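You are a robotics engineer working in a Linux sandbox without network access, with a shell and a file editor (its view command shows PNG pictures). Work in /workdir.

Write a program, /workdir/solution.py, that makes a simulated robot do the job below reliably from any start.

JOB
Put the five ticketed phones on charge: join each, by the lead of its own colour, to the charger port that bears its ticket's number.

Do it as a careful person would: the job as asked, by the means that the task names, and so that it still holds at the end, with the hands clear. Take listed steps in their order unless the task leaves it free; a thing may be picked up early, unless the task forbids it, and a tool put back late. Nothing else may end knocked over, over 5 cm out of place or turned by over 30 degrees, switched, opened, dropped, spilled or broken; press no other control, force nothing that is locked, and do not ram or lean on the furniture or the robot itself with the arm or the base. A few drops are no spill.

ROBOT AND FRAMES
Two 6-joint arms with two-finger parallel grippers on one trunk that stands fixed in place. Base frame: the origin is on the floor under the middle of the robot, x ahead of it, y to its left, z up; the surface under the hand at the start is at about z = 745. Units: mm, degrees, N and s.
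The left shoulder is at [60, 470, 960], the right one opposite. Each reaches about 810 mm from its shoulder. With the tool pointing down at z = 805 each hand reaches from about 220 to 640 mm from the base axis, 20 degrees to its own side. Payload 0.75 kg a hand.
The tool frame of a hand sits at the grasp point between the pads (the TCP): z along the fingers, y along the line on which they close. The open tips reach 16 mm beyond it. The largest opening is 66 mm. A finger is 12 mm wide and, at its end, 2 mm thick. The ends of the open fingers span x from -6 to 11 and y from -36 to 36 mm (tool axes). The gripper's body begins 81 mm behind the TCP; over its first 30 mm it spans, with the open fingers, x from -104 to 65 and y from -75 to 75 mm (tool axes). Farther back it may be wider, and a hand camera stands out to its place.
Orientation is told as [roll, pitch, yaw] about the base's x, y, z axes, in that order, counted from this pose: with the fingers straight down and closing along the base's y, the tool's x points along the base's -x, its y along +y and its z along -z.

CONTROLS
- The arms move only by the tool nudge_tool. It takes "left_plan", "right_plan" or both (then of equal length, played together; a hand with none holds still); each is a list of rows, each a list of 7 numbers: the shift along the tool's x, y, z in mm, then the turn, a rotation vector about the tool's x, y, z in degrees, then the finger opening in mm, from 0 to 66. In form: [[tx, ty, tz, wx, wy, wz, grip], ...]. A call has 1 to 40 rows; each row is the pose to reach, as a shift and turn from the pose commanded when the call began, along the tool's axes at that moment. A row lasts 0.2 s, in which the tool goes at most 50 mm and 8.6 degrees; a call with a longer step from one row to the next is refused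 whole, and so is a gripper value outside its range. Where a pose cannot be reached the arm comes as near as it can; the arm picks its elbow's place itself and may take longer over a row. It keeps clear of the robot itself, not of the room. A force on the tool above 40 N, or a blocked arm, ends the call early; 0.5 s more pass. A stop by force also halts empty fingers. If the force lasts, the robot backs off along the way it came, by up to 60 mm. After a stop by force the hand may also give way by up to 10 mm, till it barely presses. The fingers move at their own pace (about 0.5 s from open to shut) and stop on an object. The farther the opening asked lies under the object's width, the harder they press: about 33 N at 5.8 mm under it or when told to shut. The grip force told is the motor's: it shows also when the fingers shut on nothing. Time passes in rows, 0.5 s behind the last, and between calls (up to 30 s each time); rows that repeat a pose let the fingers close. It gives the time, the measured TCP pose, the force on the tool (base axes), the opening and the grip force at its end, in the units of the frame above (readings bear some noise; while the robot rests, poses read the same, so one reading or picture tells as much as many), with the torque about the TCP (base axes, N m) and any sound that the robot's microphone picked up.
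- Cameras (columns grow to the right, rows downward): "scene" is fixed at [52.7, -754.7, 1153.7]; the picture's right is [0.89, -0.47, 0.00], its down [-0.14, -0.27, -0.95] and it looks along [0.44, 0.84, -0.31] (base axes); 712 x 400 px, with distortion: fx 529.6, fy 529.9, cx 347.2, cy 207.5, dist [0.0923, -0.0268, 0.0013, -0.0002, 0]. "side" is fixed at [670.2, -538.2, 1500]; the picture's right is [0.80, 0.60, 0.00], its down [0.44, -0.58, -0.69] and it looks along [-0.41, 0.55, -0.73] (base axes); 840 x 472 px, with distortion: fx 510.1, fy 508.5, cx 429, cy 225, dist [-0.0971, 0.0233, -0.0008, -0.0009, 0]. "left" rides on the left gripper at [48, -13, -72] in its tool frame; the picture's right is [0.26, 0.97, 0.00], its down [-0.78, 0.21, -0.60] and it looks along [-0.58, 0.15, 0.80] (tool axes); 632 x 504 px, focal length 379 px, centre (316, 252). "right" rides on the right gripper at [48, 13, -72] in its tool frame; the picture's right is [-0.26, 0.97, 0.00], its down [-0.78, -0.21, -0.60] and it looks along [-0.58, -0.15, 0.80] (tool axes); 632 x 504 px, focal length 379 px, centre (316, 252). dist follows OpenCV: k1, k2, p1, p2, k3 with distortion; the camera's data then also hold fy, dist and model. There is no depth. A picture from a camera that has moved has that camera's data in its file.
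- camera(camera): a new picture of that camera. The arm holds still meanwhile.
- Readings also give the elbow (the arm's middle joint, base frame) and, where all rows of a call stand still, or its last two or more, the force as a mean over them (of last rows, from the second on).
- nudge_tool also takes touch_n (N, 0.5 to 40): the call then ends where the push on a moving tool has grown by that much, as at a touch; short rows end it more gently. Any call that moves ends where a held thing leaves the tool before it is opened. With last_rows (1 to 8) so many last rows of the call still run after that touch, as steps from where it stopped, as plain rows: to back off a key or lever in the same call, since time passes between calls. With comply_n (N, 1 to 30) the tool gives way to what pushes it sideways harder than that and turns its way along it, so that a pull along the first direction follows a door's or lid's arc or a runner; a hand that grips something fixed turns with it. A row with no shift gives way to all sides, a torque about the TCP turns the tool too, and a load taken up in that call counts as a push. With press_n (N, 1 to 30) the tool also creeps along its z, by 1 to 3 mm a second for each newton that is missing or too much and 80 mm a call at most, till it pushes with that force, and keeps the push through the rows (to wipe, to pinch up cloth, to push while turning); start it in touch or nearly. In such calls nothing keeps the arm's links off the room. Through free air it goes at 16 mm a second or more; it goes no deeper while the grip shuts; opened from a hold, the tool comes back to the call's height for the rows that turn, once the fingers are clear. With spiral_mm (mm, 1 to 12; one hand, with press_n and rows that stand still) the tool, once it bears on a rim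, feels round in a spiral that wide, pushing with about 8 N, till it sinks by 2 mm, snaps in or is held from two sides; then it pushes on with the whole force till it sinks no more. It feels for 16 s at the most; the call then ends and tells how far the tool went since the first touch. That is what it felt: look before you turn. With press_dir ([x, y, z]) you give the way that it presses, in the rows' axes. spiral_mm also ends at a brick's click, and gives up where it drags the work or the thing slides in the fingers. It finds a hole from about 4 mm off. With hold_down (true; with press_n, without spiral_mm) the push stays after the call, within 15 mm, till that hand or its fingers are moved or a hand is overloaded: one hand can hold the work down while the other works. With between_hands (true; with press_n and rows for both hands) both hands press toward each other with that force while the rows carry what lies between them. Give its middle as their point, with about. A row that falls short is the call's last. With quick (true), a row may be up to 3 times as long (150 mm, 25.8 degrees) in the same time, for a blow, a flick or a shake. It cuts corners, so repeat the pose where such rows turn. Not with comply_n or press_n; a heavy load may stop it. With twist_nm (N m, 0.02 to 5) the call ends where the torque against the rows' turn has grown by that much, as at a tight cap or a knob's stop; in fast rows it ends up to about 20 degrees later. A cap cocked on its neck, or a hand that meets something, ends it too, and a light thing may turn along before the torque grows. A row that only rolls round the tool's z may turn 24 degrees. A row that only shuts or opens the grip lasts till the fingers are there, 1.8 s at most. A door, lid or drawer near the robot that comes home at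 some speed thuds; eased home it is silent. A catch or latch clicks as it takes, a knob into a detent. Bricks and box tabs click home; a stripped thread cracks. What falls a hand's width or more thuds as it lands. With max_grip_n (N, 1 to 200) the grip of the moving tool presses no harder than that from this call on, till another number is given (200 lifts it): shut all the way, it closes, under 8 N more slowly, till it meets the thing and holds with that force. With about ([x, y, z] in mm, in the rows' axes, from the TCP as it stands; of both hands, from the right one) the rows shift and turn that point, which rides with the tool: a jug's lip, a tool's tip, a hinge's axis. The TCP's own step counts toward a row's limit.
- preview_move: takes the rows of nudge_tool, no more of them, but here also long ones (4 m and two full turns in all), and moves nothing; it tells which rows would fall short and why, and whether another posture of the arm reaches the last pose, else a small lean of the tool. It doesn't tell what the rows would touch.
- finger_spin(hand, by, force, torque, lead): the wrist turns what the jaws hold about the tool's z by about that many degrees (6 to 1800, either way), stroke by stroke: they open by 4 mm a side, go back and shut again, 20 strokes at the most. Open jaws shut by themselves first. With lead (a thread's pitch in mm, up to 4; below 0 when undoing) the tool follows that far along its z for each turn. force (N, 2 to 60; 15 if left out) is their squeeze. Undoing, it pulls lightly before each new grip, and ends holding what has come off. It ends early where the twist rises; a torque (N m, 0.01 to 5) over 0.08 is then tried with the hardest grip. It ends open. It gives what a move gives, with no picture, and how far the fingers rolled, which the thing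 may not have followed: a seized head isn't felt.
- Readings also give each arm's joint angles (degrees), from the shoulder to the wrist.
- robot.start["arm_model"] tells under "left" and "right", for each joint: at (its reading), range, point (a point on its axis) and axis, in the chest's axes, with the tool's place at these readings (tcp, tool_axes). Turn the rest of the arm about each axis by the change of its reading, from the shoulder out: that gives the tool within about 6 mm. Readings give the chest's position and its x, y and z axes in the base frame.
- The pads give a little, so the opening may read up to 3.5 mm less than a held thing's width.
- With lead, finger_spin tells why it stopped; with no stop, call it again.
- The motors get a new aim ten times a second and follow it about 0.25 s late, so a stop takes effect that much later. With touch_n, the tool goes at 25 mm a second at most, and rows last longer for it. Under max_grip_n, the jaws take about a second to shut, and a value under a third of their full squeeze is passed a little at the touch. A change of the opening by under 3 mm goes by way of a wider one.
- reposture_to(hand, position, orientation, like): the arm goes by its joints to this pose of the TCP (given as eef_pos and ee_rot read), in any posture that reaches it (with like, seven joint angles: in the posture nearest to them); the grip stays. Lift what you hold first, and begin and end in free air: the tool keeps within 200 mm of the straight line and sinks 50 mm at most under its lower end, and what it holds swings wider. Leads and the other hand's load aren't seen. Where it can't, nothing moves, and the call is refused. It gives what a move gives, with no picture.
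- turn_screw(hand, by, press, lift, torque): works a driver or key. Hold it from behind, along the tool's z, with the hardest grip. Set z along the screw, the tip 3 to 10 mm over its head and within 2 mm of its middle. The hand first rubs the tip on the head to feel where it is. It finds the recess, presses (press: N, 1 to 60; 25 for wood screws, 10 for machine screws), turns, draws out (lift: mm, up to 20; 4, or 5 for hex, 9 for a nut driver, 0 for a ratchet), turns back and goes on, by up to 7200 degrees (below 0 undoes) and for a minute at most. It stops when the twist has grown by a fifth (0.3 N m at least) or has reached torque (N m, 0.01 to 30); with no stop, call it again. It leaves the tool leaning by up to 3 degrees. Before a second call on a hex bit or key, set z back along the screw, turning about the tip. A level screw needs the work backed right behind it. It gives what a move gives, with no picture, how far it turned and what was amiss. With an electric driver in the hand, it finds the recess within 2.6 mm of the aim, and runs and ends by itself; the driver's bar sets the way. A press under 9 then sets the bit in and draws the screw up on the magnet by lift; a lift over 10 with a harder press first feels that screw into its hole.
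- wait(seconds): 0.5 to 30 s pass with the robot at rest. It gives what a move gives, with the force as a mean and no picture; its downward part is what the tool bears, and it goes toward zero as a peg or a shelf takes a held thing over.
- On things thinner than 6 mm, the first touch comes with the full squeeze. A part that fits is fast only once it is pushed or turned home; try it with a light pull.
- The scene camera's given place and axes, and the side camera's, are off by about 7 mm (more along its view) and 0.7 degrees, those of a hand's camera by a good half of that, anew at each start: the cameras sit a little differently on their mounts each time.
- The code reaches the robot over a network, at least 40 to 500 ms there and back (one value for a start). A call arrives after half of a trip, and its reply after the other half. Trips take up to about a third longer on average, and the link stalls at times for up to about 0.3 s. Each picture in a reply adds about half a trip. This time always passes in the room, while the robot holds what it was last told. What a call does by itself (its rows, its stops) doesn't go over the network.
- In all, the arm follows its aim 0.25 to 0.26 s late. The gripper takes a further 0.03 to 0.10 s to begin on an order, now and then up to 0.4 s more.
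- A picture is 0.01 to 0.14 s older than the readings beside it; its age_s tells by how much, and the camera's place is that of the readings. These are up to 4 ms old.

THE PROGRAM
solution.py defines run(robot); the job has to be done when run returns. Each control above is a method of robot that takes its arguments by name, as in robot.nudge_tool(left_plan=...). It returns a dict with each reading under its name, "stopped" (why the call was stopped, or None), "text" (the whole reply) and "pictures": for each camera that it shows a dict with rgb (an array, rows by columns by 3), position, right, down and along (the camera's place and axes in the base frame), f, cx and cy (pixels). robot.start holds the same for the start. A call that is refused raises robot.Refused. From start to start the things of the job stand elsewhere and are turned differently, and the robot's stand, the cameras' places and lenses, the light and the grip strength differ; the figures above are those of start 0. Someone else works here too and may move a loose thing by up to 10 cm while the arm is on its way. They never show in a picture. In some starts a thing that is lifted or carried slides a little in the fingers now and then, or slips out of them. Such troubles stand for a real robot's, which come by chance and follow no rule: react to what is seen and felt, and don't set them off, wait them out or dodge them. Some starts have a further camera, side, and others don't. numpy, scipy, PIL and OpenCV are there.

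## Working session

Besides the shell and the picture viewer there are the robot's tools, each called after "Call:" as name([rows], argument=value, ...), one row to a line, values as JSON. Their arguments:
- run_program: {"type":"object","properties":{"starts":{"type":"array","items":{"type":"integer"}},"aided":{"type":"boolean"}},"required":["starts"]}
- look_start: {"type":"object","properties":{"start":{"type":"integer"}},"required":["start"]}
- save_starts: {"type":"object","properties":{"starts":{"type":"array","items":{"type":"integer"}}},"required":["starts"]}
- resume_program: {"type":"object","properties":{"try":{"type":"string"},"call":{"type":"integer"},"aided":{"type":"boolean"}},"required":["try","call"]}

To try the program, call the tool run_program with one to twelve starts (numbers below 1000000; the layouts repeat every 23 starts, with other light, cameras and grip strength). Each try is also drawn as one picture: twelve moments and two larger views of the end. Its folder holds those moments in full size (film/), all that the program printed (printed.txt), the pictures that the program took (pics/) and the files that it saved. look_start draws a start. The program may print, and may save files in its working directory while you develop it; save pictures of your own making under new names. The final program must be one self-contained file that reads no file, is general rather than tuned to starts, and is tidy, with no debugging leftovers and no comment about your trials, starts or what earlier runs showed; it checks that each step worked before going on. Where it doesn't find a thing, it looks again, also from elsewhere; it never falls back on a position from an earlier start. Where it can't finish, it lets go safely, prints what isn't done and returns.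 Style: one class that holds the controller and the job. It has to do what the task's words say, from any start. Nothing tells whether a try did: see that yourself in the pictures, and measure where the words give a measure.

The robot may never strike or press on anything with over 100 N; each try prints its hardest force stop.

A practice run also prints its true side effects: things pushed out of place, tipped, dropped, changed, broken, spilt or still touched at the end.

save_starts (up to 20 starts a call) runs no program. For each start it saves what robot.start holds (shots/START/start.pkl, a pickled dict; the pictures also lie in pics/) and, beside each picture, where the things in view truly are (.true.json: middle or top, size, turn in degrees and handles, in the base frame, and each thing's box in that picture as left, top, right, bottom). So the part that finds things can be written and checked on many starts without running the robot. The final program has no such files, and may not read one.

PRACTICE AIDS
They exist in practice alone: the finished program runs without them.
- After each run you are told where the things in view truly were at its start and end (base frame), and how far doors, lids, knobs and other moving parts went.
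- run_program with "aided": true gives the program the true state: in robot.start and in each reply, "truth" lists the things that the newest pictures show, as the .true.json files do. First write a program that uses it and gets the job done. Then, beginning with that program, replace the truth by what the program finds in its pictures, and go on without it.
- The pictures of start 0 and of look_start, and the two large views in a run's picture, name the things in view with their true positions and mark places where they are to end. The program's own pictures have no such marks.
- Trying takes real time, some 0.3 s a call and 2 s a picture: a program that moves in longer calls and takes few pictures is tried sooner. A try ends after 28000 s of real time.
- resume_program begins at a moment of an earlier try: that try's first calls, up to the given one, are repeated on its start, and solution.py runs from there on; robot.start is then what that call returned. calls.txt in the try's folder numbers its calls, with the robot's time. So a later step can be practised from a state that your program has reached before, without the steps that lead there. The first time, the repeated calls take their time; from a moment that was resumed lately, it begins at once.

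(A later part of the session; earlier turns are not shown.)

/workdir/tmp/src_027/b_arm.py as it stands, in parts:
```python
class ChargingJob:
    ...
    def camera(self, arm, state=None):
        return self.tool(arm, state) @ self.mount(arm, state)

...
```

View /workdir/tmp/m.png

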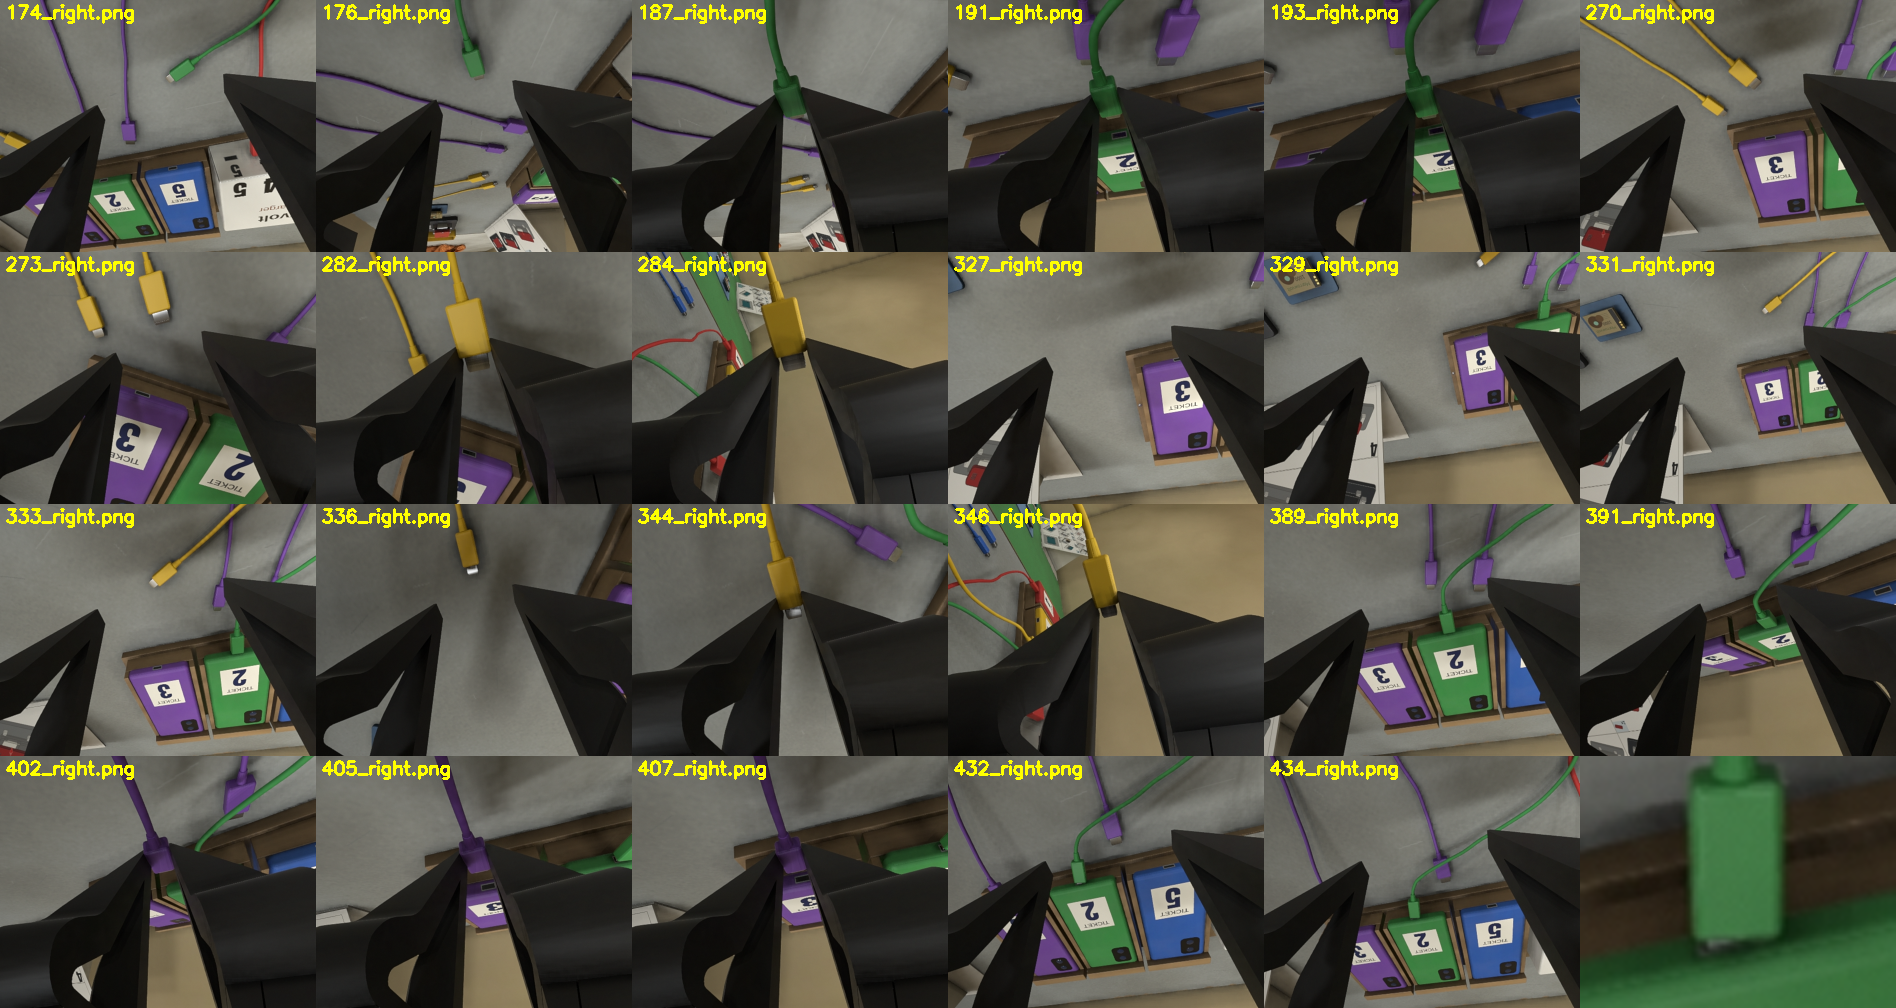

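```bash
cd /workdir && python - <<'E'
import glob,cv2,numpy as np
d='030_start143'
ims=[]
for n,(x,y) in ((329,(560,108)),(333,(476,274)),(389,(366,236)),(432,(262,232)),(434,(300,302)),(633,(357,195))):
    im=cv2.imread(f'runs/{d}/pics/{n}_right.png')[y-35:y+35,x-35:x+35]
    im=cv2.resize(im,(316,316),interpolation=cv2.INTER_CUBIC); cv2.putText(im,str(n),(5,18),0,0.6,(0,255,255),2); ims.append(im)
row=[]
for n in ('436_right','439_right','446_right','453_right','455_right','464_right'):
    im=cv2.resize(cv2.imread(f'runs/{d}/pics/{n}.png'),(316,252),interpolation=cv2.INTER_AREA); cv2.putText(im,str(n),(5,18),0,0.6,(0,255,255),2); row.append(im)
cv2.imwrite('tmp/m.png',np.vstack([np.hstack(ims),np.hstack(row)]))
E
for d in runs/027_*; do grep -H -E "PRESS|pop" $d/notes.txt | cut -c1-200; done; grep -h "seat " runs/027_*/notes.txt | python -c "
import sys,re,numpy as np
g=[]
for l in sys.stdin:
    m=re.search(r'seat (\w+) (\w+) \(([-\d.e]+), ([-\w.]+)\)',l)
    if m and m.group(4)!='None':
        g.append(float(m.group(4)))
        if g[-1]>1.5: print(l.strip()[:210])
print(len(g),np.histogram(g,np.arange(-1,4.1,.5))[0])
"
```

```text
runs/027_start47/notes.txt:    heard 261 ['heard: pop']
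runs/027_start50/notes.txt: PRESS small green [  -2.7 -218.    40. ] [  0.3   0.6 -23.4]
runs/027_start52/notes.txt: PRESS large red [ -3.5 -30.3  40.1] [ 2.  -0.2 -8.6]
runs/027_start57/notes.txt: PRESS small purple [  -2.3 -309.3   39.9] [-0.2 -0.9 -9.9]
runs/027_start65/notes.txt:    heard 451 ['heard: pop']
seat large red (1.0, 1.8734422312807772) [ -1.9 -30.9  40.2] [ 0.1 -0.7  1.8] TRUE [ -1.6 -30.7  39. ] yaw 2.0 tilt 93 z[34. 45.]
seat small green (0.6666666666666667, 2.6602244916718947) [  -2.7 -218.    40. ] [  0.9   0.2 -23.5] TRUE [ -18.9 -210.3   40. ] yaw 155.0 tilt 91 z[35. 44.]
seat small green (0.8333333333333333, 3.1847891422104) [  -2.7 -218.    40. ] [  0.3   0.6 -23.4] TRUE [ -18.9 -210.3   40. ] yaw 155.0 tilt 91 z[35. 44.]
seat small red (1.0, 1.923217272537307) [ -1.9 219.5  40. ] [0.1 0.5 9. ] TRUE [ -2.4 219.4  39. ] yaw 9.0 tilt 92 z[34. 44.]
seat large red (1.0, 3.3164818126933064) [ -3.3 -30.5  40.1] [ 2.3  0.2 -8.3] TRUE [ -2.7 -30.5  39. ] yaw -10.0 tilt 94 z[33. 45.]
seat large red (1.0, 3.4811606454444246) [ -3.5 -30.3  40.1] [ 2.  -0.2 -8.6] TRUE [ -2.7 -30.5  39. ] yaw -10.0 tilt 94 z[33. 45.]
seat small purple (1.0, 2.427313173888238) [  -2.4 -309.3   39.9] [ -0.5  -1.2 -10.1] TRUE [  -1.4 -309.7   39. ] yaw -11.0 tilt 96 z[33. 44.]
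seat large red (1.0, 1.568721684564682) [ -1.6 -31.3  40. ] [ 0.1 -2.4 -1.3] TRUE [ -1.6 -31.3  39. ] yaw -2.0 tilt 93 z[34. 45.]
seat small purple (1.0, 2.330611874101935) [  -2.3 -309.3   39.9] [-0.2 -0.9 -9.9] TRUE [  -1.4 -309.7   39. ] yaw -11.0 tilt 96 z[33. 44.]
seat large red (1.0, 1.7099801699080606) [ -1.7 -31.3  40.1] [ 0.7 -1.8 -1.2] TRUE [ -1.6 -31.3  39. ] yaw -2.0 tilt 93 z[34. 45.]
seat small red (1.0, 1.783636649645482) [ -1.3 220.   40. ] [ 0.1 -0.4  3.8] TRUE [ -1.3 220.6  39. ] yaw 4.0 tilt 94 z[34. 44.]
seat large red (1.0, 1.5499135779436488) [ -1.5 -30.6  40.1] [ 0.5 -1.  -4.3] TRUE [ -1.6 -30.7  39. ] yaw -5.0 tilt 92 z[34. 45.]
seat large red (1.0, 1.5207761018069423) [ -1.5 -30.9  40.2] [ 0.8 -0.2 -3.1] TRUE [ -1.6 -30.6  40. ] yaw -4.0 tilt 91 z[35. 45.]
seat small red (1.0, 1.8856581496808966) [ -1.7 218.9  40.1] [-0.3  1.5 15.2] TRUE [ -1.5 218.3  40. ] yaw 15.0 tilt 90 z[36. 44.]
162 [ 2 11 47 56 32  8  2  1  3  0]
```

View /workdir/tmp/m.png

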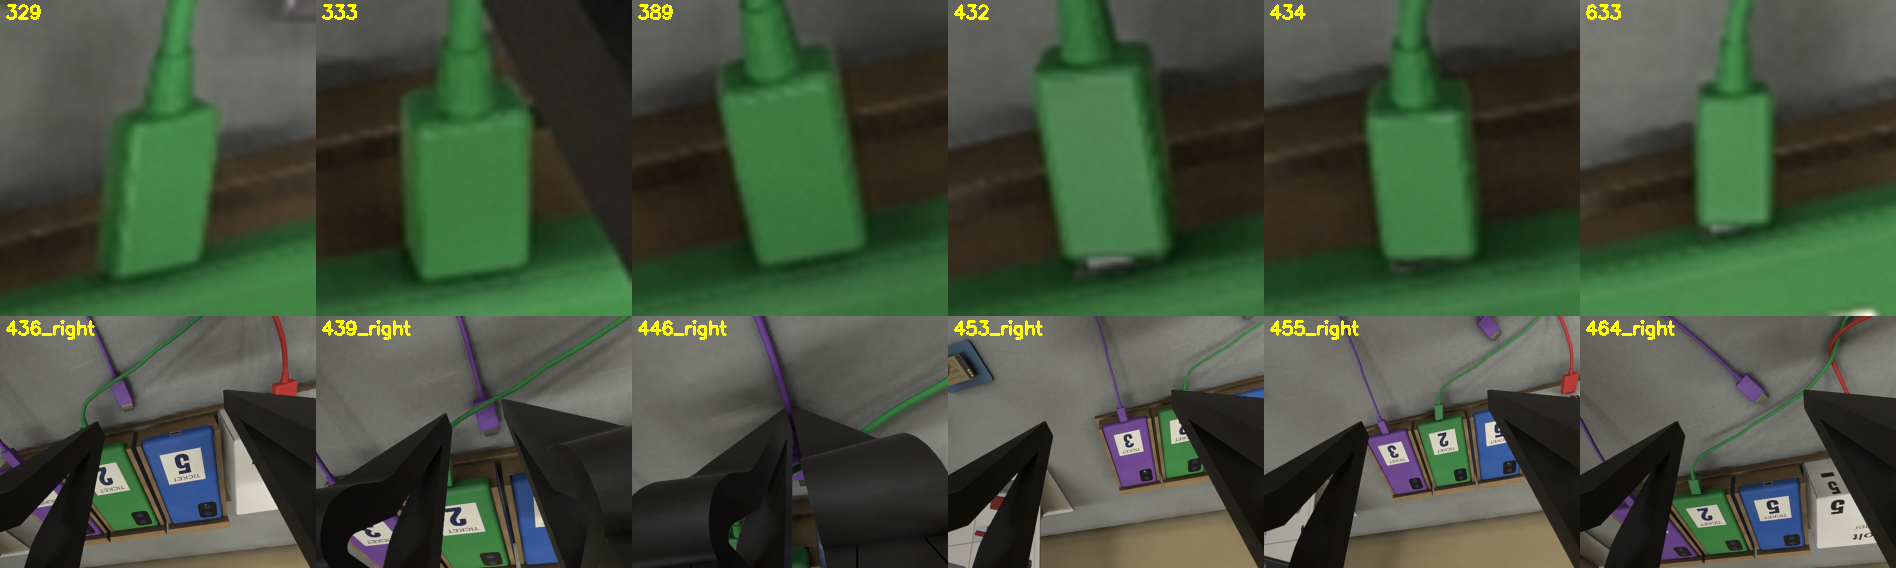

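```bash
cd /workdir && for p in "50 small green" "52 large red" "57 small purple"; do set -- $p; echo "== $p"; grep -E "seat $2 $3|PRESS|FEED .* $2 $3|phone $3" runs/027_start$1/notes.txt | tail -7 | cut -c1-190; done; python - <<'E'
import glob
for d in ('030_start146','030_start135'):
    L=[l.split() for l in open(f'/workdir/runs/{d}/calls.txt')]
    print(d,[ ' '.join(l) for l in L if len(l)>4][:5])
E
```

```text
== 50 small green
   phone green [   0. -220.   40.] [0. 0. 0.] [0. 0. 0.]
   seat small green (0.8333333333333333, 3.1847891422104) [  -2.7 -218.    40. ] [  0.3   0.6 -23.4] TRUE [ -18.9 -210.3   40. ] yaw 155.0 tilt 91 z[35. 44.]
 PRESS small green [  -2.7 -218.    40. ] [  0.3   0.6 -23.4]
 FEED right small green [0. 0.] from [ 3.2 -0.8  0.6] to [ 6.8 -0.1  0.5] no False calls 14
   phone green [   0. -220.   40.] [0. 0. 0.] [0. 0. 0.]
   phone green [  -0.5 -220.    40. ] [0. 0. 0.] [0. 0. 0.]
   seat small green (1.0, -0.7324277894023494) [   0.2 -219.6   39.9] [ 0.5  0.1 -0.9] TRUE [ -16.8 -219.    40. ] yaw 180.0 tilt 90 z[36. 44.]
== 52 large red
   phone red [  0. 220.  40.] [0. 0. 0.] [0. 0. 0.]
   seat large red (1.0, 3.4811606454444246) [ -3.5 -30.3  40.1] [ 2.  -0.2 -8.6] TRUE [ -2.7 -30.5  39. ] yaw -10.0 tilt 94 z[33. 45.]
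 PRESS large red [ -3.5 -30.3  40.1] [ 2.  -0.2 -8.6]
 FEED left large red [0. 0.] from [5. 0. 1.] to [8.4 0.1 0.9] no False calls 14
   seat large red (1.0, -0.2841262909306984) [  0.3 -31.5  40.1] [0.7 0.3 0.3] TRUE [  0.4 -31.   40. ] yaw 0.0 tilt 90 z[35. 45.]
   phone red [  0. 220.  40.] [0. 0. 0.] [0. 0. 0.]
   phone red [  0. 220.  40.] [0. 0. 0.] [0. 0. 0.]
== 57 small purple
   phone purple [   0. -310.   40.] [0. 0. 0.] [0. 0. 0.]
   seat small purple (1.0, 2.330611874101935) [  -2.3 -309.3   39.9] [-0.2 -0.9 -9.9] TRUE [  -1.4 -309.7   39. ] yaw -11.0 tilt 96 z[33. 44.]
 PRESS small purple [  -2.3 -309.3   39.9] [-0.2 -0.9 -9.9]
 FEED right small purple [0. 0.] from [ 5.  -0.1 -0.2] to [ 8.4  0.7 -0.2] no False calls 15
   phone purple [   0. -310.   40.] [0. 0. 0.] [0. 0. 0.]
   phone purple [   0. -310.   40.] [0. 0. 0.] [0. 0. 0.]
   seat small purple (1.0, 0.2546265895078346) [  -0.3 -309.6   39.9] [ 0.2 -1.  -0.2] TRUE [   0.8 -310.    40. ] yaw 0.0 tilt 91 z[36. 44.]
030_start146 []
030_start135 []
```

```bash
cd /workdir && cat > mont.py <<'E'
import sys,glob,cv2,numpy as np
d=sys.argv[1]; lo,hi=map(int,sys.argv[2].split('-')); w=int(sys.argv[3]) if len(sys.argv)>3 else 8
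fs=sorted(glob.glob(f'runs/{d}/pics/*.png'),key=lambda f:int(f.split('/')[-1].split('_')[0]))
ims=[]
W=1896//w
for f in fs:
    if lo<=int(f.split('/')[-1].split('_')[0])<=hi:
        im=cv2.resize(cv2.imread(f),(W,W*504//632),interpolation=cv2.INTER_AREA); cv2.putText(im,f.split('/')[-1][:-4],(5,16),0,0.55,(0,255,255),2); ims.append(im)
while len(ims)%w: ims.append(ims[-1]*0)
cv2.imwrite('tmp/m.png',np.vstack([np.hstack(ims[i:i+w]) for i in range(0,len(ims),w)]))
E
python - <<'E'
import glob,cv2,numpy as np
for d,test in (('030_start146',lambda h:(h<6)|(h>172)),('030_start135',lambda h:(h>100)&(h<118))):
    out=[]
    for f in sorted(glob.glob(f'/workdir/runs/{d}/pics/*_[lr]*.png'),key=lambda f:int(f.split('/')[-1].split('_')[0])):
        hsv=cv2.cvtColor(cv2.imread(f)[60:240,280:350],cv2.COLOR_BGR2HSV)
        m=np.mean(test(hsv[...,0])&(hsv[...,1]>130))
        if m>0.12: out.append(f.split('/')[-1][:-4]+':%.2f'%m)
    print(d,out)
E
grep -h "FEED" runs/027_*/notes.txt | grep SNAP | python -c "
import sys,re,numpy as np
D={'large':[],'small':[]}
for l in sys.stdin:
    m=re.search(r'FEED \w+ (\w+) .* to \[\s*([-\d.]+)',l); D[m.group(1)].append(float(m.group(2)))
for k,v in D.items(): print(k,len(v),np.percentile(v,[0,10,50,90,100]))
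"; grep -B7 -m3 "FEED" runs/027_start46/notes.txt | cut -c1-150
```

```text
030_start146 ['009_left:0.15', '011_left:0.13', '155_left:0.13', '160_left:0.13', '186_left:0.15', '188_left:0.19', '207_left:0.14', '212_left:0.14', '214_left:0.20', '225_left:0.33', '227_left:0.33', '337_left:0.13', '339_left:0.13', '343_right:0.27', '352_right:0.51', '354_right:0.48', '356_left:0.25', '365_left:0.27', '369_left:0.46', '371_left:0.42', '401_left:0.34', '409_left:0.28', '412_left:0.42', '414_left:0.43', '673_left:0.13', '794_left:0.17', '806_left:0.14', '808_left:0.20']
030_start135 ['020_right:0.30', '528_left:0.18', '539_left:0.35', '541_left:0.31', '543_right:0.20', '554_right:0.20', '558_right:0.24', '560_right:0.26', '585_left:0.26', '594_left:0.48', '596_left:0.40', '598_right:0.28', '608_right:0.27', '611_right:0.32', '613_right:0.32', '647_right:0.14', '649_right:0.28', '651_right:0.17']
large 60 [ 6.1   7.1   8.1   9.21 10.  ]
small 62 [3.5  4.83 5.95 6.89 8.3 ]
      #70 tip [3.9 0.6 0.2] F [-11.4  -5.    1.1] e [-2.2  0.6 -0.5 -1.2 -0.8  0.3] w 15.9
      #71 tip [4.1 0.6 0.1] F [-11.   -5.5   1.2] e [-2.3  0.7 -0.7 -1.3 -0.7  0.3] w 15.9
      #72 tip [4.5 0.6 0.3] F [-12.4  -5.1   2.3] e [-2.7  0.6 -0.7 -1.6 -0.8  0.4] w 15.9
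      #73 tip [4.8 0.6 0.3] F [-13.1  -6.5   1.2] e [-2.8  0.6 -0.8 -1.4 -0.8  0.3] w 15.9
    heard 74 ['heard: snap']
      #74 tip [7.1 0.5 0.5] F [-11.6  -3.4  -0.9] e [-3.1  0.3 -0.5 -1.7 -0.9  0.3] w 15.9
      #75 tip [7.2 0.5 0.6] F [-2.4 -3.3 -0.3] e [ 0.  -0.   0.1 -0.3 -0.5  0.3] w 15.9
 FEED right large red [0. 0.] from [-2.7  0.6  0. ] to [7.2 0.5 0.6] SNAP True calls 15
--
      #122 tip [1.9 0.6 0.4] F [-8.4  0.1  0.1] e [-1.4  0.3 -1.3  0.5  0.5 -1.1] w 11.6
      #123 tip [2.1 0.7 0. ] F [-10.3   1.2   0.8] e [-1.3  0.4 -1.4  0.4  0.4 -1. ] w 11.6
      #124 tip [2.2 0.6 0. ] F [-9.4  1.   0.4] e [-1.5  0.4 -1.6 -0.3  0.4 -0.7] w 11.6
      #125 tip [4.3 0.1 1.8] F [-9.4  1.8  0.2] e [-1.7  0.3 -1.6 -0.1  0.1 -0.7] w 11.6
    heard 126 ['heard: snap']
      #126 tip [ 5.9 -0.4  2.3] F [-11.1   3.1  -0.2] e [-1.6  0.3 -1.6 -0.1  0.3 -0.8] w 11.6
      #127 tip [ 5.1 -0.8  1.4] F [0.6 0.7 0.5] e [-0.  -0.   0.1 -0.1 -0.  -0.2] w 11.6
 FEED left small red [0. 0.] from [-2.1  0.6 -0.2] to [ 5.1 -0.8  1.4] SNAP True calls 14
--
      #164 tip [ 4.1 -0.4  0.4] F [-9.1 -1.8 -0.1] e [-3.1  0.8 -1.  -1.3 -0.2  0.1] w 16.1
      #165 tip [ 4.6 -0.4  0.5] F [-9.5 -1.3 -0.9] e [-3.6  0.6 -0.9 -1.5 -0.3  0. ] w 16.1
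      #166 tip [ 4.5 -0.3  0.1] F [-10.2  -1.4   0.2] e [-3.6  0.7 -1.2 -1.5 -0.1 -0. ] w 16.1
      #167 tip [ 4.8 -0.5  0.1] F [-12.3  -2.6  -1.3] e [-4.1  0.5 -1.  -1.8 -0.3 -0.1] w 16.1
    heard 168 ['heard: snap']
      #168 tip [ 7.8 -0.4  0.6] F [-11.   -0.1  -3. ] e [-4.4  0.3 -0.7 -2.1 -0.3  0. ] w 16.1
      #169 tip [ 7.5 -0.4  0.5] F [ 2.9  2.7 -1.7] e [-0.  -0.1  0.2  0.2  0.3  0.2] w 16.1
 FEED right large purple [0. 0.] from [-2.4  0.2 -0.5] to [ 7.5 -0.4  0.5] SNAP True calls 19
```

```bash
cd /workdir && python mont.py 030_start146 335-371 8 && cp tmp/m.png tmp/m1.png && python mont.py 030_start135 492-545 8 && python -c "
import cv2,numpy as np
cv2.imwrite('tmp/m.png',np.vstack([cv2.imread('tmp/m1.png'),cv2.imread('tmp/m.png')]))" && ls runs/030_start146/pics/*.png | sed 's/.*\///;s/.png//' | sort -n | awk -F_ '$1>225 && $1<345' | tr '\n' ' '
```

```text
227_left 229_right 248_right 250_right 254_left 256_left 258_left 260_left 262_left 264_left 266_left 268_left 270_left 273_left 281_left 289_right 292_left 295_left 303_left 306_left 308_left 334_right 337_left 339_left 343_right 
```

View /workdir/tmp/m.png

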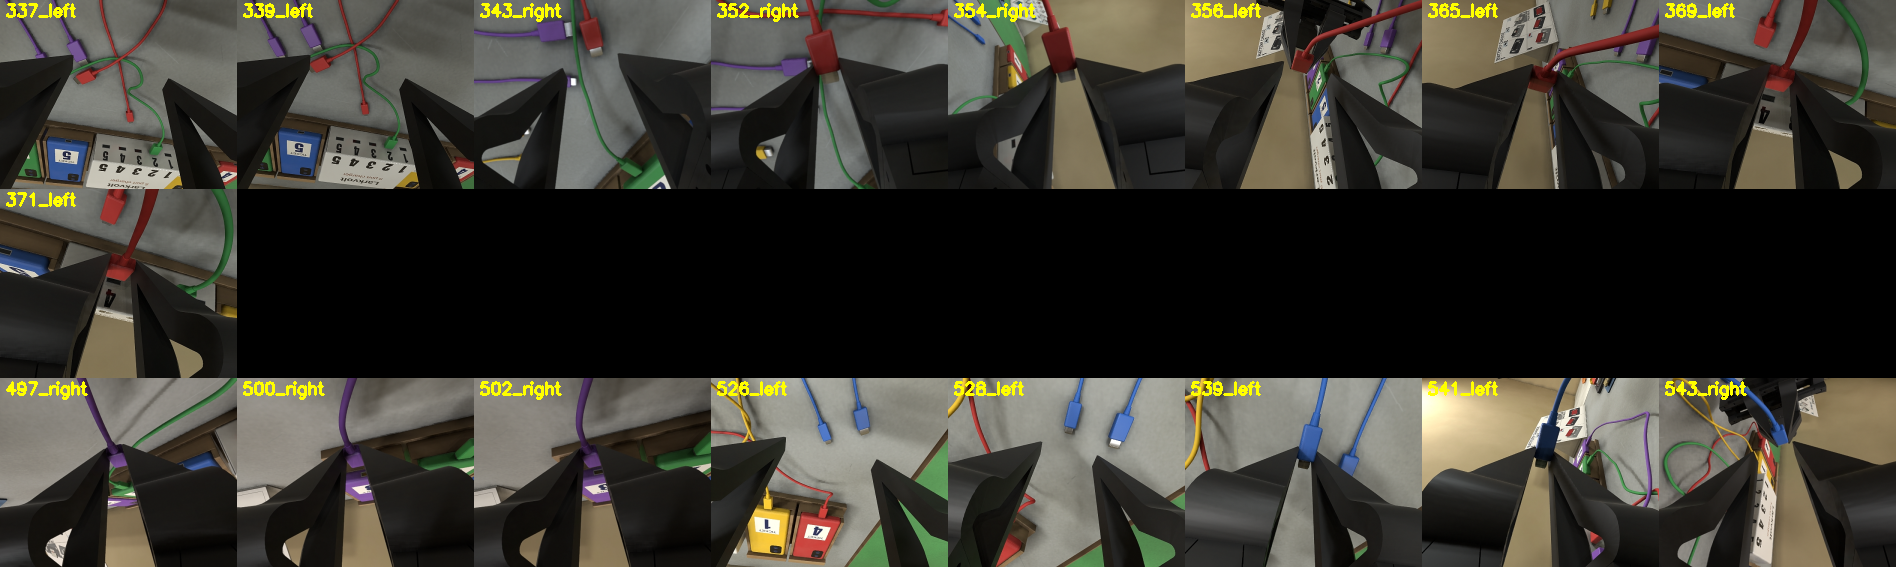

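```bash
cd /workdir && python mont.py 030_start146 180-250 6 && python - <<'E'
import glob,cv2,numpy as np
for d,test in (('030_start135',lambda h:(h<6)|(h>172)),):
    out=[]
    for f in sorted(glob.glob(f'/workdir/runs/{d}/pics/*_[lr]*.png'),key=lambda f:int(f.split('/')[-1].split('_')[0])):
        hsv=cv2.cvtColor(cv2.imread(f)[20:200,280:350],cv2.COLOR_BGR2HSV)
        m=np.mean(test(hsv[...,0])&(hsv[...,1]>130))
        if m>0.08: out.append(f.split('/')[-1][:-4]+':%.2f'%m)
    print(d,out)
E
sed -n 165,200p runs/030_start146/calls.txt | tr '\n' ';'
```

```text
030_start135 ['006_left:0.10', '023_right:0.09', '149_right:0.30', '151_right:0.31', '165_right:0.23', '168_right:0.21', '171_right:0.21', '202_right:0.14', '212_right:0.09', '218_right:0.17', '235_right:0.19', '239_right:0.09', '241_right:0.18', '246_right:0.26', '256_right:0.42', '259_right:0.29', '261_left:0.16', '275_left:0.18', '277_left:0.18', '390_left:0.08', '653_right:0.15']
165 248.4 s nudge_tool;166 249.4 s nudge_tool;167 250.2 s nudge_tool;168 251.6 s nudge_tool;169 254.1 s nudge_tool;170 260.1 s nudge_tool;171 262.8 s nudge_tool;172 262.8 s camera;173 267.2 s nudge_tool;174 270.8 s nudge_tool;175 270.9 s camera;176 272.7 s nudge_tool;177 272.8 s camera;178 274.8 s nudge_tool;179 274.9 s camera;180 279.1 s nudge_tool;181 279.1 s camera;182 280.5 s nudge_tool;183 282.8 s nudge_tool;184 283.7 s nudge_tool;185 284.7 s nudge_tool;186 285.7 s nudge_tool;187 286.9 s nudge_tool;188 287.9 s nudge_tool;189 289.1 s nudge_tool;190 291.5 s nudge_tool;191 291.6 s camera;192 295.1 s nudge_tool;193 295.2 s camera;194 299.6 s nudge_tool;195 299.7 s camera;196 301.6 s nudge_tool;197 302.6 s nudge_tool;198 303.6 s nudge_tool;199 304.6 s nudge_tool;200 305.6 s nudge_tool;
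```

View /workdir/tmp/m.png

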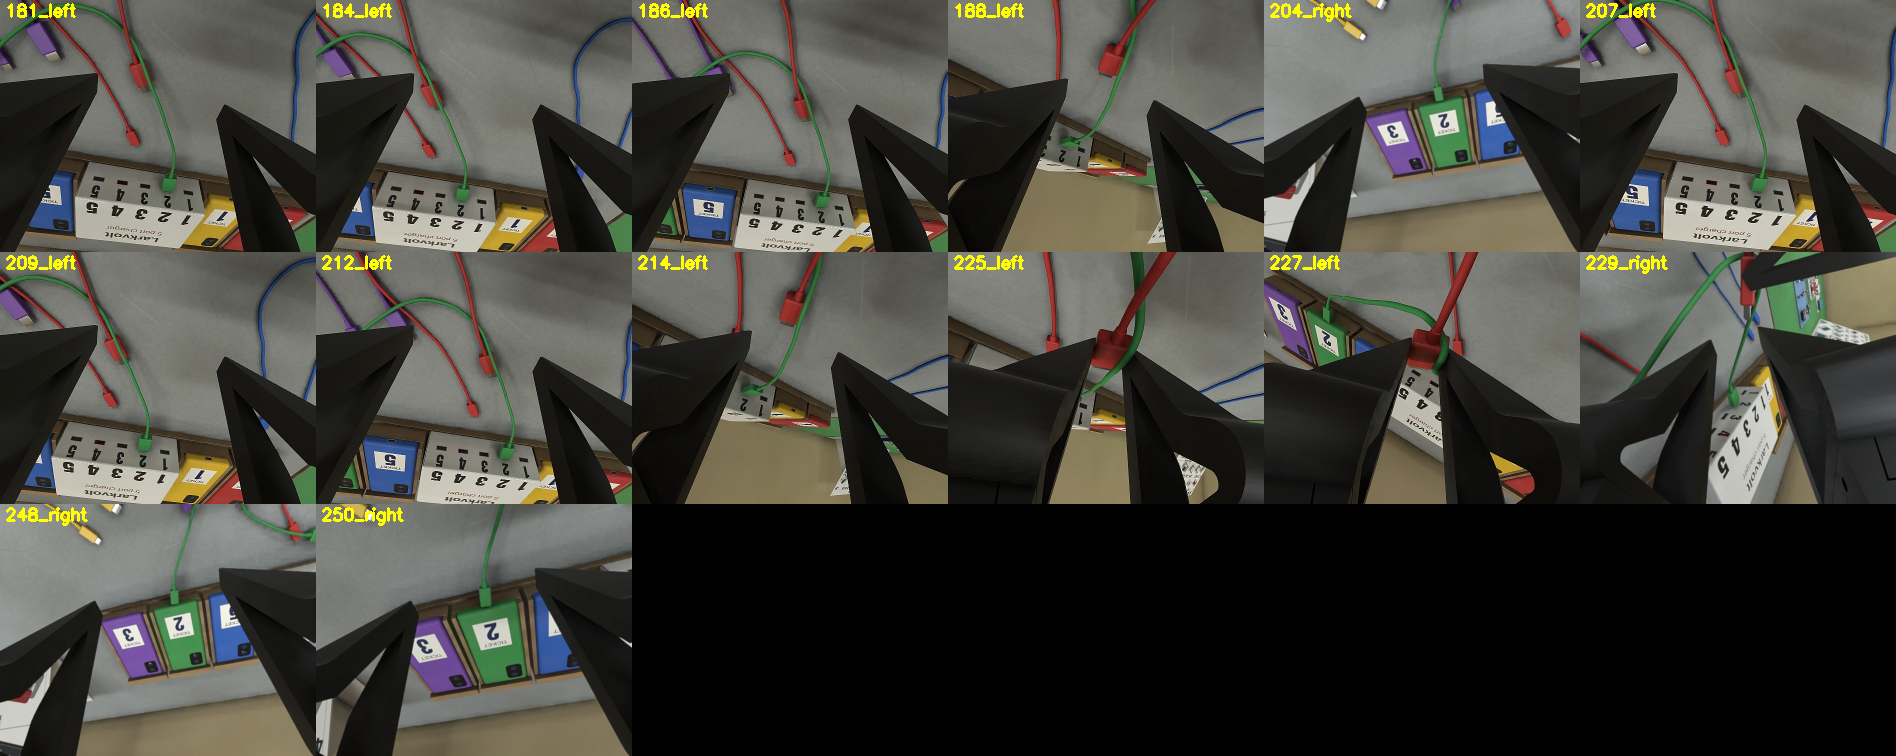

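```bash
cd /workdir && sed -n 150,173p runs/030_start146/calls.txt | tr '\n' ';'; echo; grep -l "passed its limit" runs/0*/notes.txt runs/0*/printed.txt 2>/dev/null; grep -h -o "stopped in row [0-9]* ([a-z]* hand): the force on the tool passed its limit at [0-9]* N" runs/0*/printed.txt | sort | uniq -c; python mont.py 030_start135 200-262 8
```

```text
150 227.2 s nudge_tool;151 230.9 s nudge_tool;152 231.0 s camera;153 232.8 s nudge_tool;154 232.9 s camera;155 235.1 s nudge_tool;156 235.2 s camera;157 239.2 s nudge_tool;158 239.3 s camera;159 240.7 s nudge_tool;160 243.1 s nudge_tool;161 244.0 s nudge_tool;162 245.0 s nudge_tool;163 246.2 s nudge_tool;164 247.4 s nudge_tool;165 248.4 s nudge_tool;166 249.4 s nudge_tool;167 250.2 s nudge_tool;168 251.6 s nudge_tool;169 254.1 s nudge_tool;170 260.1 s nudge_tool;171 262.8 s nudge_tool;172 262.8 s camera;173 267.2 s nudge_tool;
runs/011_start2/notes.txt
runs/021_start9/notes.txt
runs/024_start29/notes.txt
runs/021_start9/printed.txt
runs/030_start135/printed.txt
runs/030_start146/printed.txt
      1 stopped in row 1 (left hand): the force on the tool passed its limit at 67 N
      1 stopped in row 15 (left hand): the force on the tool passed its limit at 42 N
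      1 stopped in row 2 (right hand): the force on the tool passed its limit at 40 N
```

View /workdir/tmp/m.png

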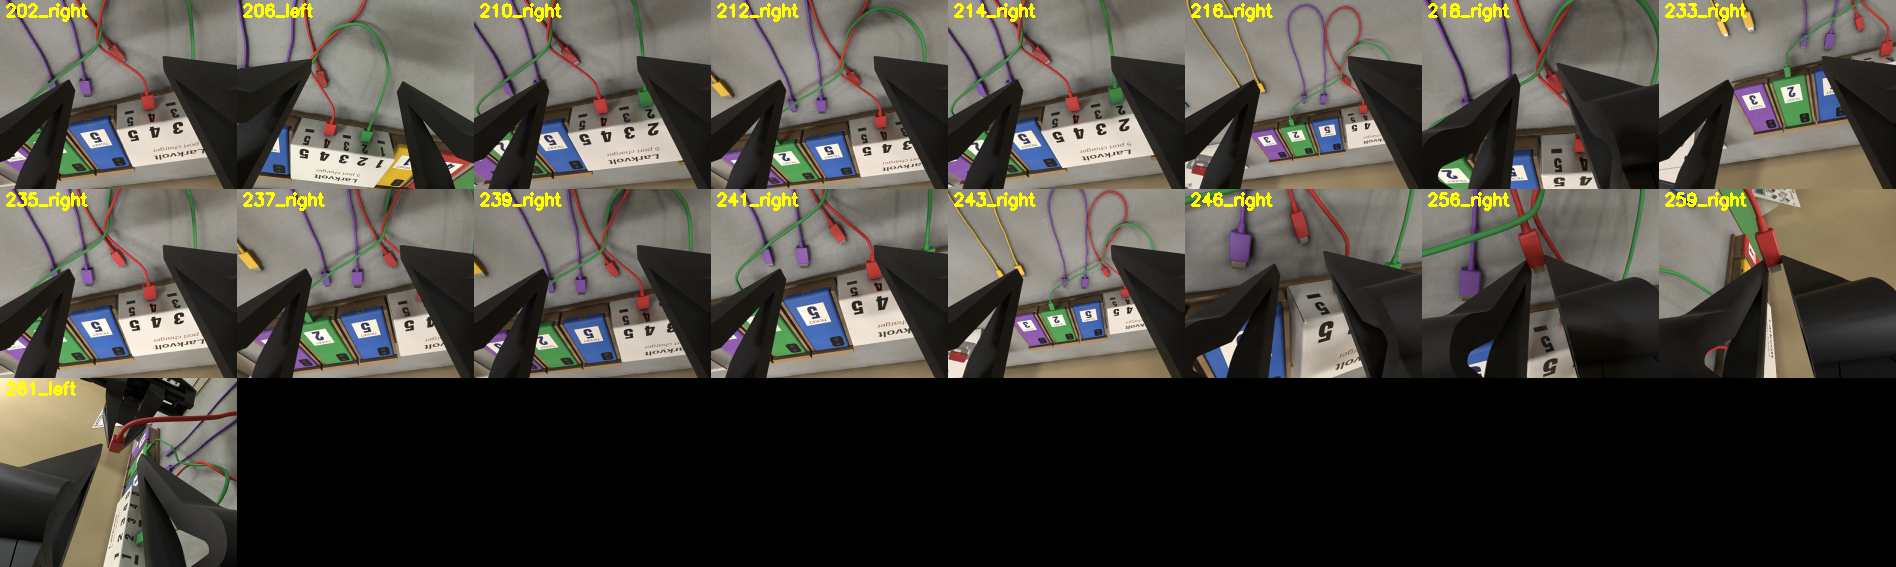

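```bash
cd /workdir && for r in 011_start2 024_start29; do echo "== $r"; grep -B14 -m1 "passed its limit" runs/$r/notes.txt | cut -c1-210; done; python - <<'E'
import glob,re,numpy as np
rows=[]
for f in glob.glob('/workdir/runs/02[347]_*/notes.txt'):
    L=open(f).read().split('\n')
    for i,l in enumerate(L):
        if l.startswith(' grip 0 ->') and 'settled' in L[i-1]:
            up=float(L[i-1].split()[1]); F=np.array(re.search(r'F \[(.*?)\]',l).group(1).split(),float)
            for k in range(2,6):
                m=re.search(r'F \[(.*?)\]',L[i-k])
                if m: break
            F0=np.array(m.group(1).split(),float) if m else F*0
            rows.append((up,F0[2],F[2],np.linalg.norm(F)))
r=np.array(rows); print(len(r)); print(np.percentile(r,[0,5,25,50,75,95,99,100],axis=0).round(1))
E
```

```text
== 011_start2
  #28 l t60 [-139.   131.2   54.8] [  0.1 -32.4  13.5] dq [ 2  8 -6  7  0 -6] F [ 1.  -0.4  0.8] w 65.7 
  #29 look l 56 [0.5 0.3 0.3] [ 2.3 -0.9 -1.3]
[-96.8 146.2   4.5] [ 0.1  0.5 13.2] TRUE [-97.9 144.9   4. ] yaw 13.0 tilt 90
  #30 l t64 [-112.4  142.3   33.7] [ -0.1 -32.9  13.5] dq [-4  3 -4 -6  0  3] F [-1.9  2.1  0.5] w 31.0 
  #31 look l 26 [-0.   0.   0.1] [ 0.4  0.  -0.2]
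[-96.5 146.3   4.4] [-0.8 -1.2 13.2] TRUE [-97.9 144.9   4. ] yaw 13.0 tilt 90
goal [-112.7  142.5   19.5] [ -0.  -33.   13.2]
  #32 l t67 [-112.9  143.3   23.7] [ -0.1 -33.   13.3] dq [ 0 -1  2 -2 -1  2] F [-0.5  0.2  0.7] w 31.0 
  #33 l t69 [-114.3  142.1   21. ] [  0.1 -32.9  12.9] dq [ 2 -3  2  4  1 -5] F [-2.5  3.2  3.6] w 30.6 
  #34 l t70 [-114.1  141.7   20.9] [  0.2 -32.9  13.2] dq [ 3 -2  0  4  4 -1] F [-7.2  4.3  7.4] w 30.1 
  #35 l t71 [-114.   141.4   21. ] [  0.2 -33.   13.1] dq [ 3 -3  3 -2  0  1] F [-10.8   5.3  13. ] w 29.4 
  #36 l t72 [-113.8  140.7   20.9] [  0.2 -33.1  13.1] dq [ 3 -2  1 -1  1  1] F [-16.9   8.6  23.3] w 28.5 
  #37 l t73 [-113.7  140.5   20.8] [  0.2 -33.3  13.3] dq [ 4 -1  0 -2  2  4] F [-19.1   8.8  24.5] w 28.1 
  #38 l t74 [-113.6  140.3   21. ] [  0.5 -33.2  13. ] dq [ 3 -2 -1  4  2 -7] F [-21.6  10.7  26.4] w 28.0 
  #39 l t76 [-114.2  141.4   21.1] [  0.9 -33.2  13.1] dq [ 3 -2  0  4  5 -2] F [-6.4  3.4  7.3] w 30.3 stopped in row 2 (left hand): the force on the tool passed its limit at 40 N (the readings are from after 
== 024_start29
  #191 l t344 [-34.1 171.3  68.8] [ -0.6 -24.7 -59.2] want [-529  113 1431] miss [-14  48  13  69  23 -91] F [0.5 0.2 1.4] w 39.0 j5 27 
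  #192 look l 71 [ 0.  -0.1 -0. ] [-0.1 -0.7  0.2]
   approach [-10.6 134.3   4.4] [ -0.4  17.7 -57.5] TRUE [-10.4 133.9   7. ] yaw -57.0 tilt 72 z[-3. 17.] goal [-20.3 149.5  22.5] [  0.  -25.  -57.5]
 grip 1 -> 0.1 25.7 F [-0.1  0.1  0.8]
  #194 l t349 [-23.  147.8  37.5] [  0.2 -24.5 -58.4] want [ 232  678 -482] miss [  39  -25   -4 -114   58   59] F [-2.6  2.   1.2] w 0.1 j5 24 
  #195 l t350 [-19.3 149.4  33. ] [ -0.1 -24.7 -57.4] want [-30  82 -60] miss [-12   5  13  83 -43 -31] F [-2.6  0.4  1.3] w 0.1 j5 23 
     trim to [-18.6 146.8  17.1] off [ 1.   0.  -0.3] fr [35. 90. 43.]
   settled -0.3 above
 grip 24.784720195730394 -> 23.3 0.1 F [-13.1   4.9  10.3]
  #197 l t353 [-23.2 145.8  32.1] [ -0.8 -24.2 -57.8] want [-57 166 -97] miss [  41 -149   73   41   32  -42] F [-23.9  10.4  22.7] w 23.0 j5 24 
     trim to [-18.6 146.8   6.3] off [-3.2 -3.7  9.5] fr [35. 90. 43.]
   settled 9.5 above
SETBACK large red RuntimeError('the fingers came down on something')
   recover left
    STOPPED 198 stopped in row 1 (left hand): the force on the tool passed its limit at 43 N (the readings are from after the stop); the commanded pose is now the measured one
645
[[-3.3 -2.3 -1.   0.2]
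 [-1.2 -0.3 -0.1  1.3]
 [-0.5  0.6  0.5  2.2]
 [ 0.   1.   1.   3. ]
 [ 0.5  1.6  1.8  3.8]
 [ 1.2  4.6  4.2  5.5]
 [ 2.3  7.6  7.1  8.4]
 [ 3.   9.2 10.2 10.6]]
```

```bash
cd /workdir && cat > solution.py <<'E'
def run(robot):
    def show(tag, r):
        print(tag, r.get('time'), r.get('left_eef_pos'), r.get('left_ee_rot'), r.get('left_wrist_force'), r.get('left_gripper_width'), r.get('stopped'))
    show('start', robot.start)
    r = robot.camera(camera='left')
    for t in r.get('truth', []):
        if 'red plug' in t['name']: print(t['name'], t['centre'], t['yaw'], t.get('tilt'), t.get('foot_top_z'))
    robot.camera(camera='scene')
    show('shut', robot.nudge_tool(left_plan=[[0, 0, 0, 0, 0, 0, 0]] * 2))
    robot.camera(camera='left')
E
```

```text
(no output)
```

Call:
resume_program(try="030_start146", call=166, aided=true)

```text
start 146: the program ran to its end; ended at 251 s after 4 calls; force stops 0; side effects: ch red lead is still touched; ch green lead is still touched; picture: runs/031_start146/film.png
truly, at the start (base frame, mm): red lead middle [348.0, 31.0, 748.0]; large red plug middle [468.0, 78.0, 749.0], turned -80.0 degrees; small red plug middle [477.0, 27.0, 749.0], turned -80.0 degrees; yellow lead middle [288.0, -316.0, 747.0]; large yellow plug middle [373.0, -219.0, 749.0], turned -53.0 degrees; small yellow plug middle [405.0, -260.0, 749.0], turned -53.0 degrees; blue lead middle [345.0, 220.0, 747.0]; large blue plug middle [442.0, 305.0, 749.0], turned -60.0 degrees; small blue plug middle [468.0, 260.0, 749.0], turned -60.0 degrees; green lead middle [272.0, 59.0, 748.0]; large green plug middle [378.0, 134.0, 749.0], turned -67.0 degrees; small green plug middle [397.0, 84.0, 749.0], turned -65.0 degrees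; purple lead middle [277.0, -156.0, 747.0]; large purple plug middle [378.0, -75.0, 749.0], turned -63.0 degrees; small purple plug middle [401.0, -121.0, 749.0], turned -63.0 degrees; yellow phone middle [600.0, 185.0, 785.0], turned -90.0 degrees
truly, at the end (base frame, mm): red lead middle [344.0, -45.0, 748.0]; large red plug middle [407.0, 33.0, 750.0], turned -57.0 degrees; small red plug middle [477.0, 27.0, 749.0], turned -60.0 degrees; yellow lead middle [288.0, -316.0, 747.0]; large yellow plug middle [373.0, -219.0, 749.0], turned -53.0 degrees; small yellow plug middle [405.0, -260.0, 749.0], turned -53.0 degrees; blue lead middle [345.0, 220.0, 747.0]; large blue plug middle [442.0, 305.0, 749.0], turned -60.0 degrees; small blue plug middle [468.0, 260.0, 749.0], turned -60.0 degrees; green lead middle [405.0, -42.0, 763.0]; large green plug middle [516.0, 85.0, 784.0], turned -86.0 degrees; small green plug middle [515.0, -164.0, 784.0], turned -93.0 degrees; purple lead middle [278.0, -157.0, 747.0]; large purple plug middle [378.0, -74.0, 749.0], turned -58.0 degrees; small purple plug middle [401.0, -121.0, 749.0], turned -63.0 degrees; stained battery middle [390.0, -480.0, 761.0], turned -90.0 degrees
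start 249.4 [381.5, 24.7, 760.6] [2.4, -30.0, 32.0] [-0.3, 1.3, 0.7] 31.0 None
large red plug [397.0, 18.0, 750.0] -76.0 87 [745.0, 755.0]
small red plug [477.0, 27.0, 749.0] -60.0 90 [745.0, 753.0]
shut 250.8 [382.0, 24.4, 760.6] [2.3, -29.9, 31.9] [0.3, -0.8, 0.7] 2.2 None
```

```bash
cd /workdir && cat off.py | head -50; cat > solution.py <<'E'
def run(robot):
    last = [robot.start['time']]
    def go(tag, w, z=0, n=2, **k):
        r = robot.nudge_tool(left_plan=[[0, 0, z, 0, 0, 0, w]] * n, **k)
        print(tag, 'dt %.2f' % (r['time'] - last[0]), r['left_wrist_force'], r['left_gripper_width'], r['left_grip_force'], r['stopped'])
        last[0] = r['time']
    go('shut', 0); go('open', 20); go('shut lim', 0, max_grip_n=60); go('again', 0); go('open', 20)
    go('up', 20, -45); go('up', 66, -45); go('shut lim', 0); go('open', 66); go('shut to 1 lim', 1); go('open', 66, max_grip_n=200); go('shut free', 0)
    go('open', 66); go('shut lim30', 0, max_grip_n=30)
E
```

```text
import pickle,json,glob,cv2,numpy as np,time,sys
np.set_printoptions(suppress=True,linewidth=190,precision=2)
exec(''.join(open(f).read() for f in sorted(glob.glob('/workdir/src/[a-y]_*.py'))))
def getpic(path):
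    c=json.load(open(path[:-4]+'.json')); c['rgb']=cv2.imread(path)[:,:,::-1]; return c
class Fake:
    def __init__(s,st): s.start=pickle.load(open(f'/workdir/shots/{st}/start.pkl','rb'))
    def camera(s,camera): return {'pictures':{camera:getpic(s.path)}}
def replay(job,arm,path):
    job.robot.path=path; v=job.look(arm); v.path=path; return v
from tools import montage,zoom
def dots(im,v,cam,P,col,s=1,r=1):
    for u in project(v,cam,np.array(P,float)):
        if np.abs(u).max()<3000: cv2.circle(im,tuple(int(round(x)) for x in (u+.5)*s-.5),r,col,-1)
    return im
def raw(v,s=1): return cv2.resize(cv2.imread(v.path),None,fx=s,fy=s,interpolation=cv2.INTER_CUBIC)
PAL=np.array([(0,0,0),(200,200,200),(40,80,120),(255,0,255),(0,100,0)],np.uint8)
def looks(run):
    f=open(f'/workdir/runs/{run}/looks.pkl','rb'); L=[]
    while True:
        try: L.append(pickle.load(f))
        except EOFError: break
    P=sorted(p for p in glob.glob(f'/workdir/runs/{run}/pics/*.png') if not p.split('/')[-1].startswith('000_') and ('left' in p or 'right' in p))
    P.sort(key=lambda p:int(p.split('/')[-1].split('_')[0]))
    P=P[-len(L):] if len(P)>len(L) else P
    return {l[0]:(l,p) for l,p in zip(L,P)}
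HUE=[-92,128,-138,45,1]
COL = ['purple', 'green', 'blue', 'yellow', 'red']
def nm(p): return '%s %s' % (p.kind, COL[p.lead.number])
def again(entry, chart=False, rack=True):
    import copy
    (n,a,d,truth,c),p=entry; job=ChargingJob.__new__(ChargingJob); job.__dict__.update(copy.deepcopy(d)); job.table=np.full(MAP_SHAPE,UNSEEN,np.uint8); job.views=[]; job.troubles=(RuntimeError,)
    arm=job.arms[a]; v=job.new_view(arm,getpic(p)); v.path=p; v.rack_points=job.sight_rack(arm,v) if rack else 0; v.camera=job.camera(arm); v.truth=truth; v.c=c; v.n=n
    if chart: job.chart(v)
    return job,arm,v
def truepos(v,plug):
    t=v.truth.get(nm(plug)+' plug')
    if not t: return None
    a=(t['yaw']+90)*DEG; d=(plug.size.body[0]-plug.size.nose[0])/2; up=(t.get('tilt',90)-90)*DEG
    return np.array(t['centre'])-(525,v.c,745)+d*np.array([np.cos(a)*np.cos(up),np.sin(a)*np.cos(up),np.sin(up)]), t['yaw']+90, t.get('tilt',90)-90
MP=np.array([(200,50,150),(0,200,0),(255,80,0),(0,220,255),(0,0,255),(255,255,255),(180,180,180),(0,0,0)],np.uint8)
def fmp(T): return 'None' if T is None else '%s %s' % (T[:3, 3].round(1), Rotation.from_matrix(T[:3, :3]).as_euler('xyz', degrees=True).round(1))
def outline(im,v,pose,size,s,col=(0,255,255)):
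    cam=inverse(pose)@v.camera; e=plug_edges(cam[:3,3],size)
    o=unit(np.cross(e.tangent,e.point-cam[:3,3])); o*=-np.sign((o*e.higher).sum(1,keepdims=True)); P=e.point+o*e.radius[:,None]
    dots(im,v,cam,P[e.shown],col,s); dots(im,v,cam,P[~e.shown],(0,0,255),s); return im
def crop(im,v,P,s,n=400):
    u=project(v,v.camera,np.array([P],float))[0]*s; return cv2.getRectSubPix(im,(n,n),(float(u[0]),float(u[1])))
```

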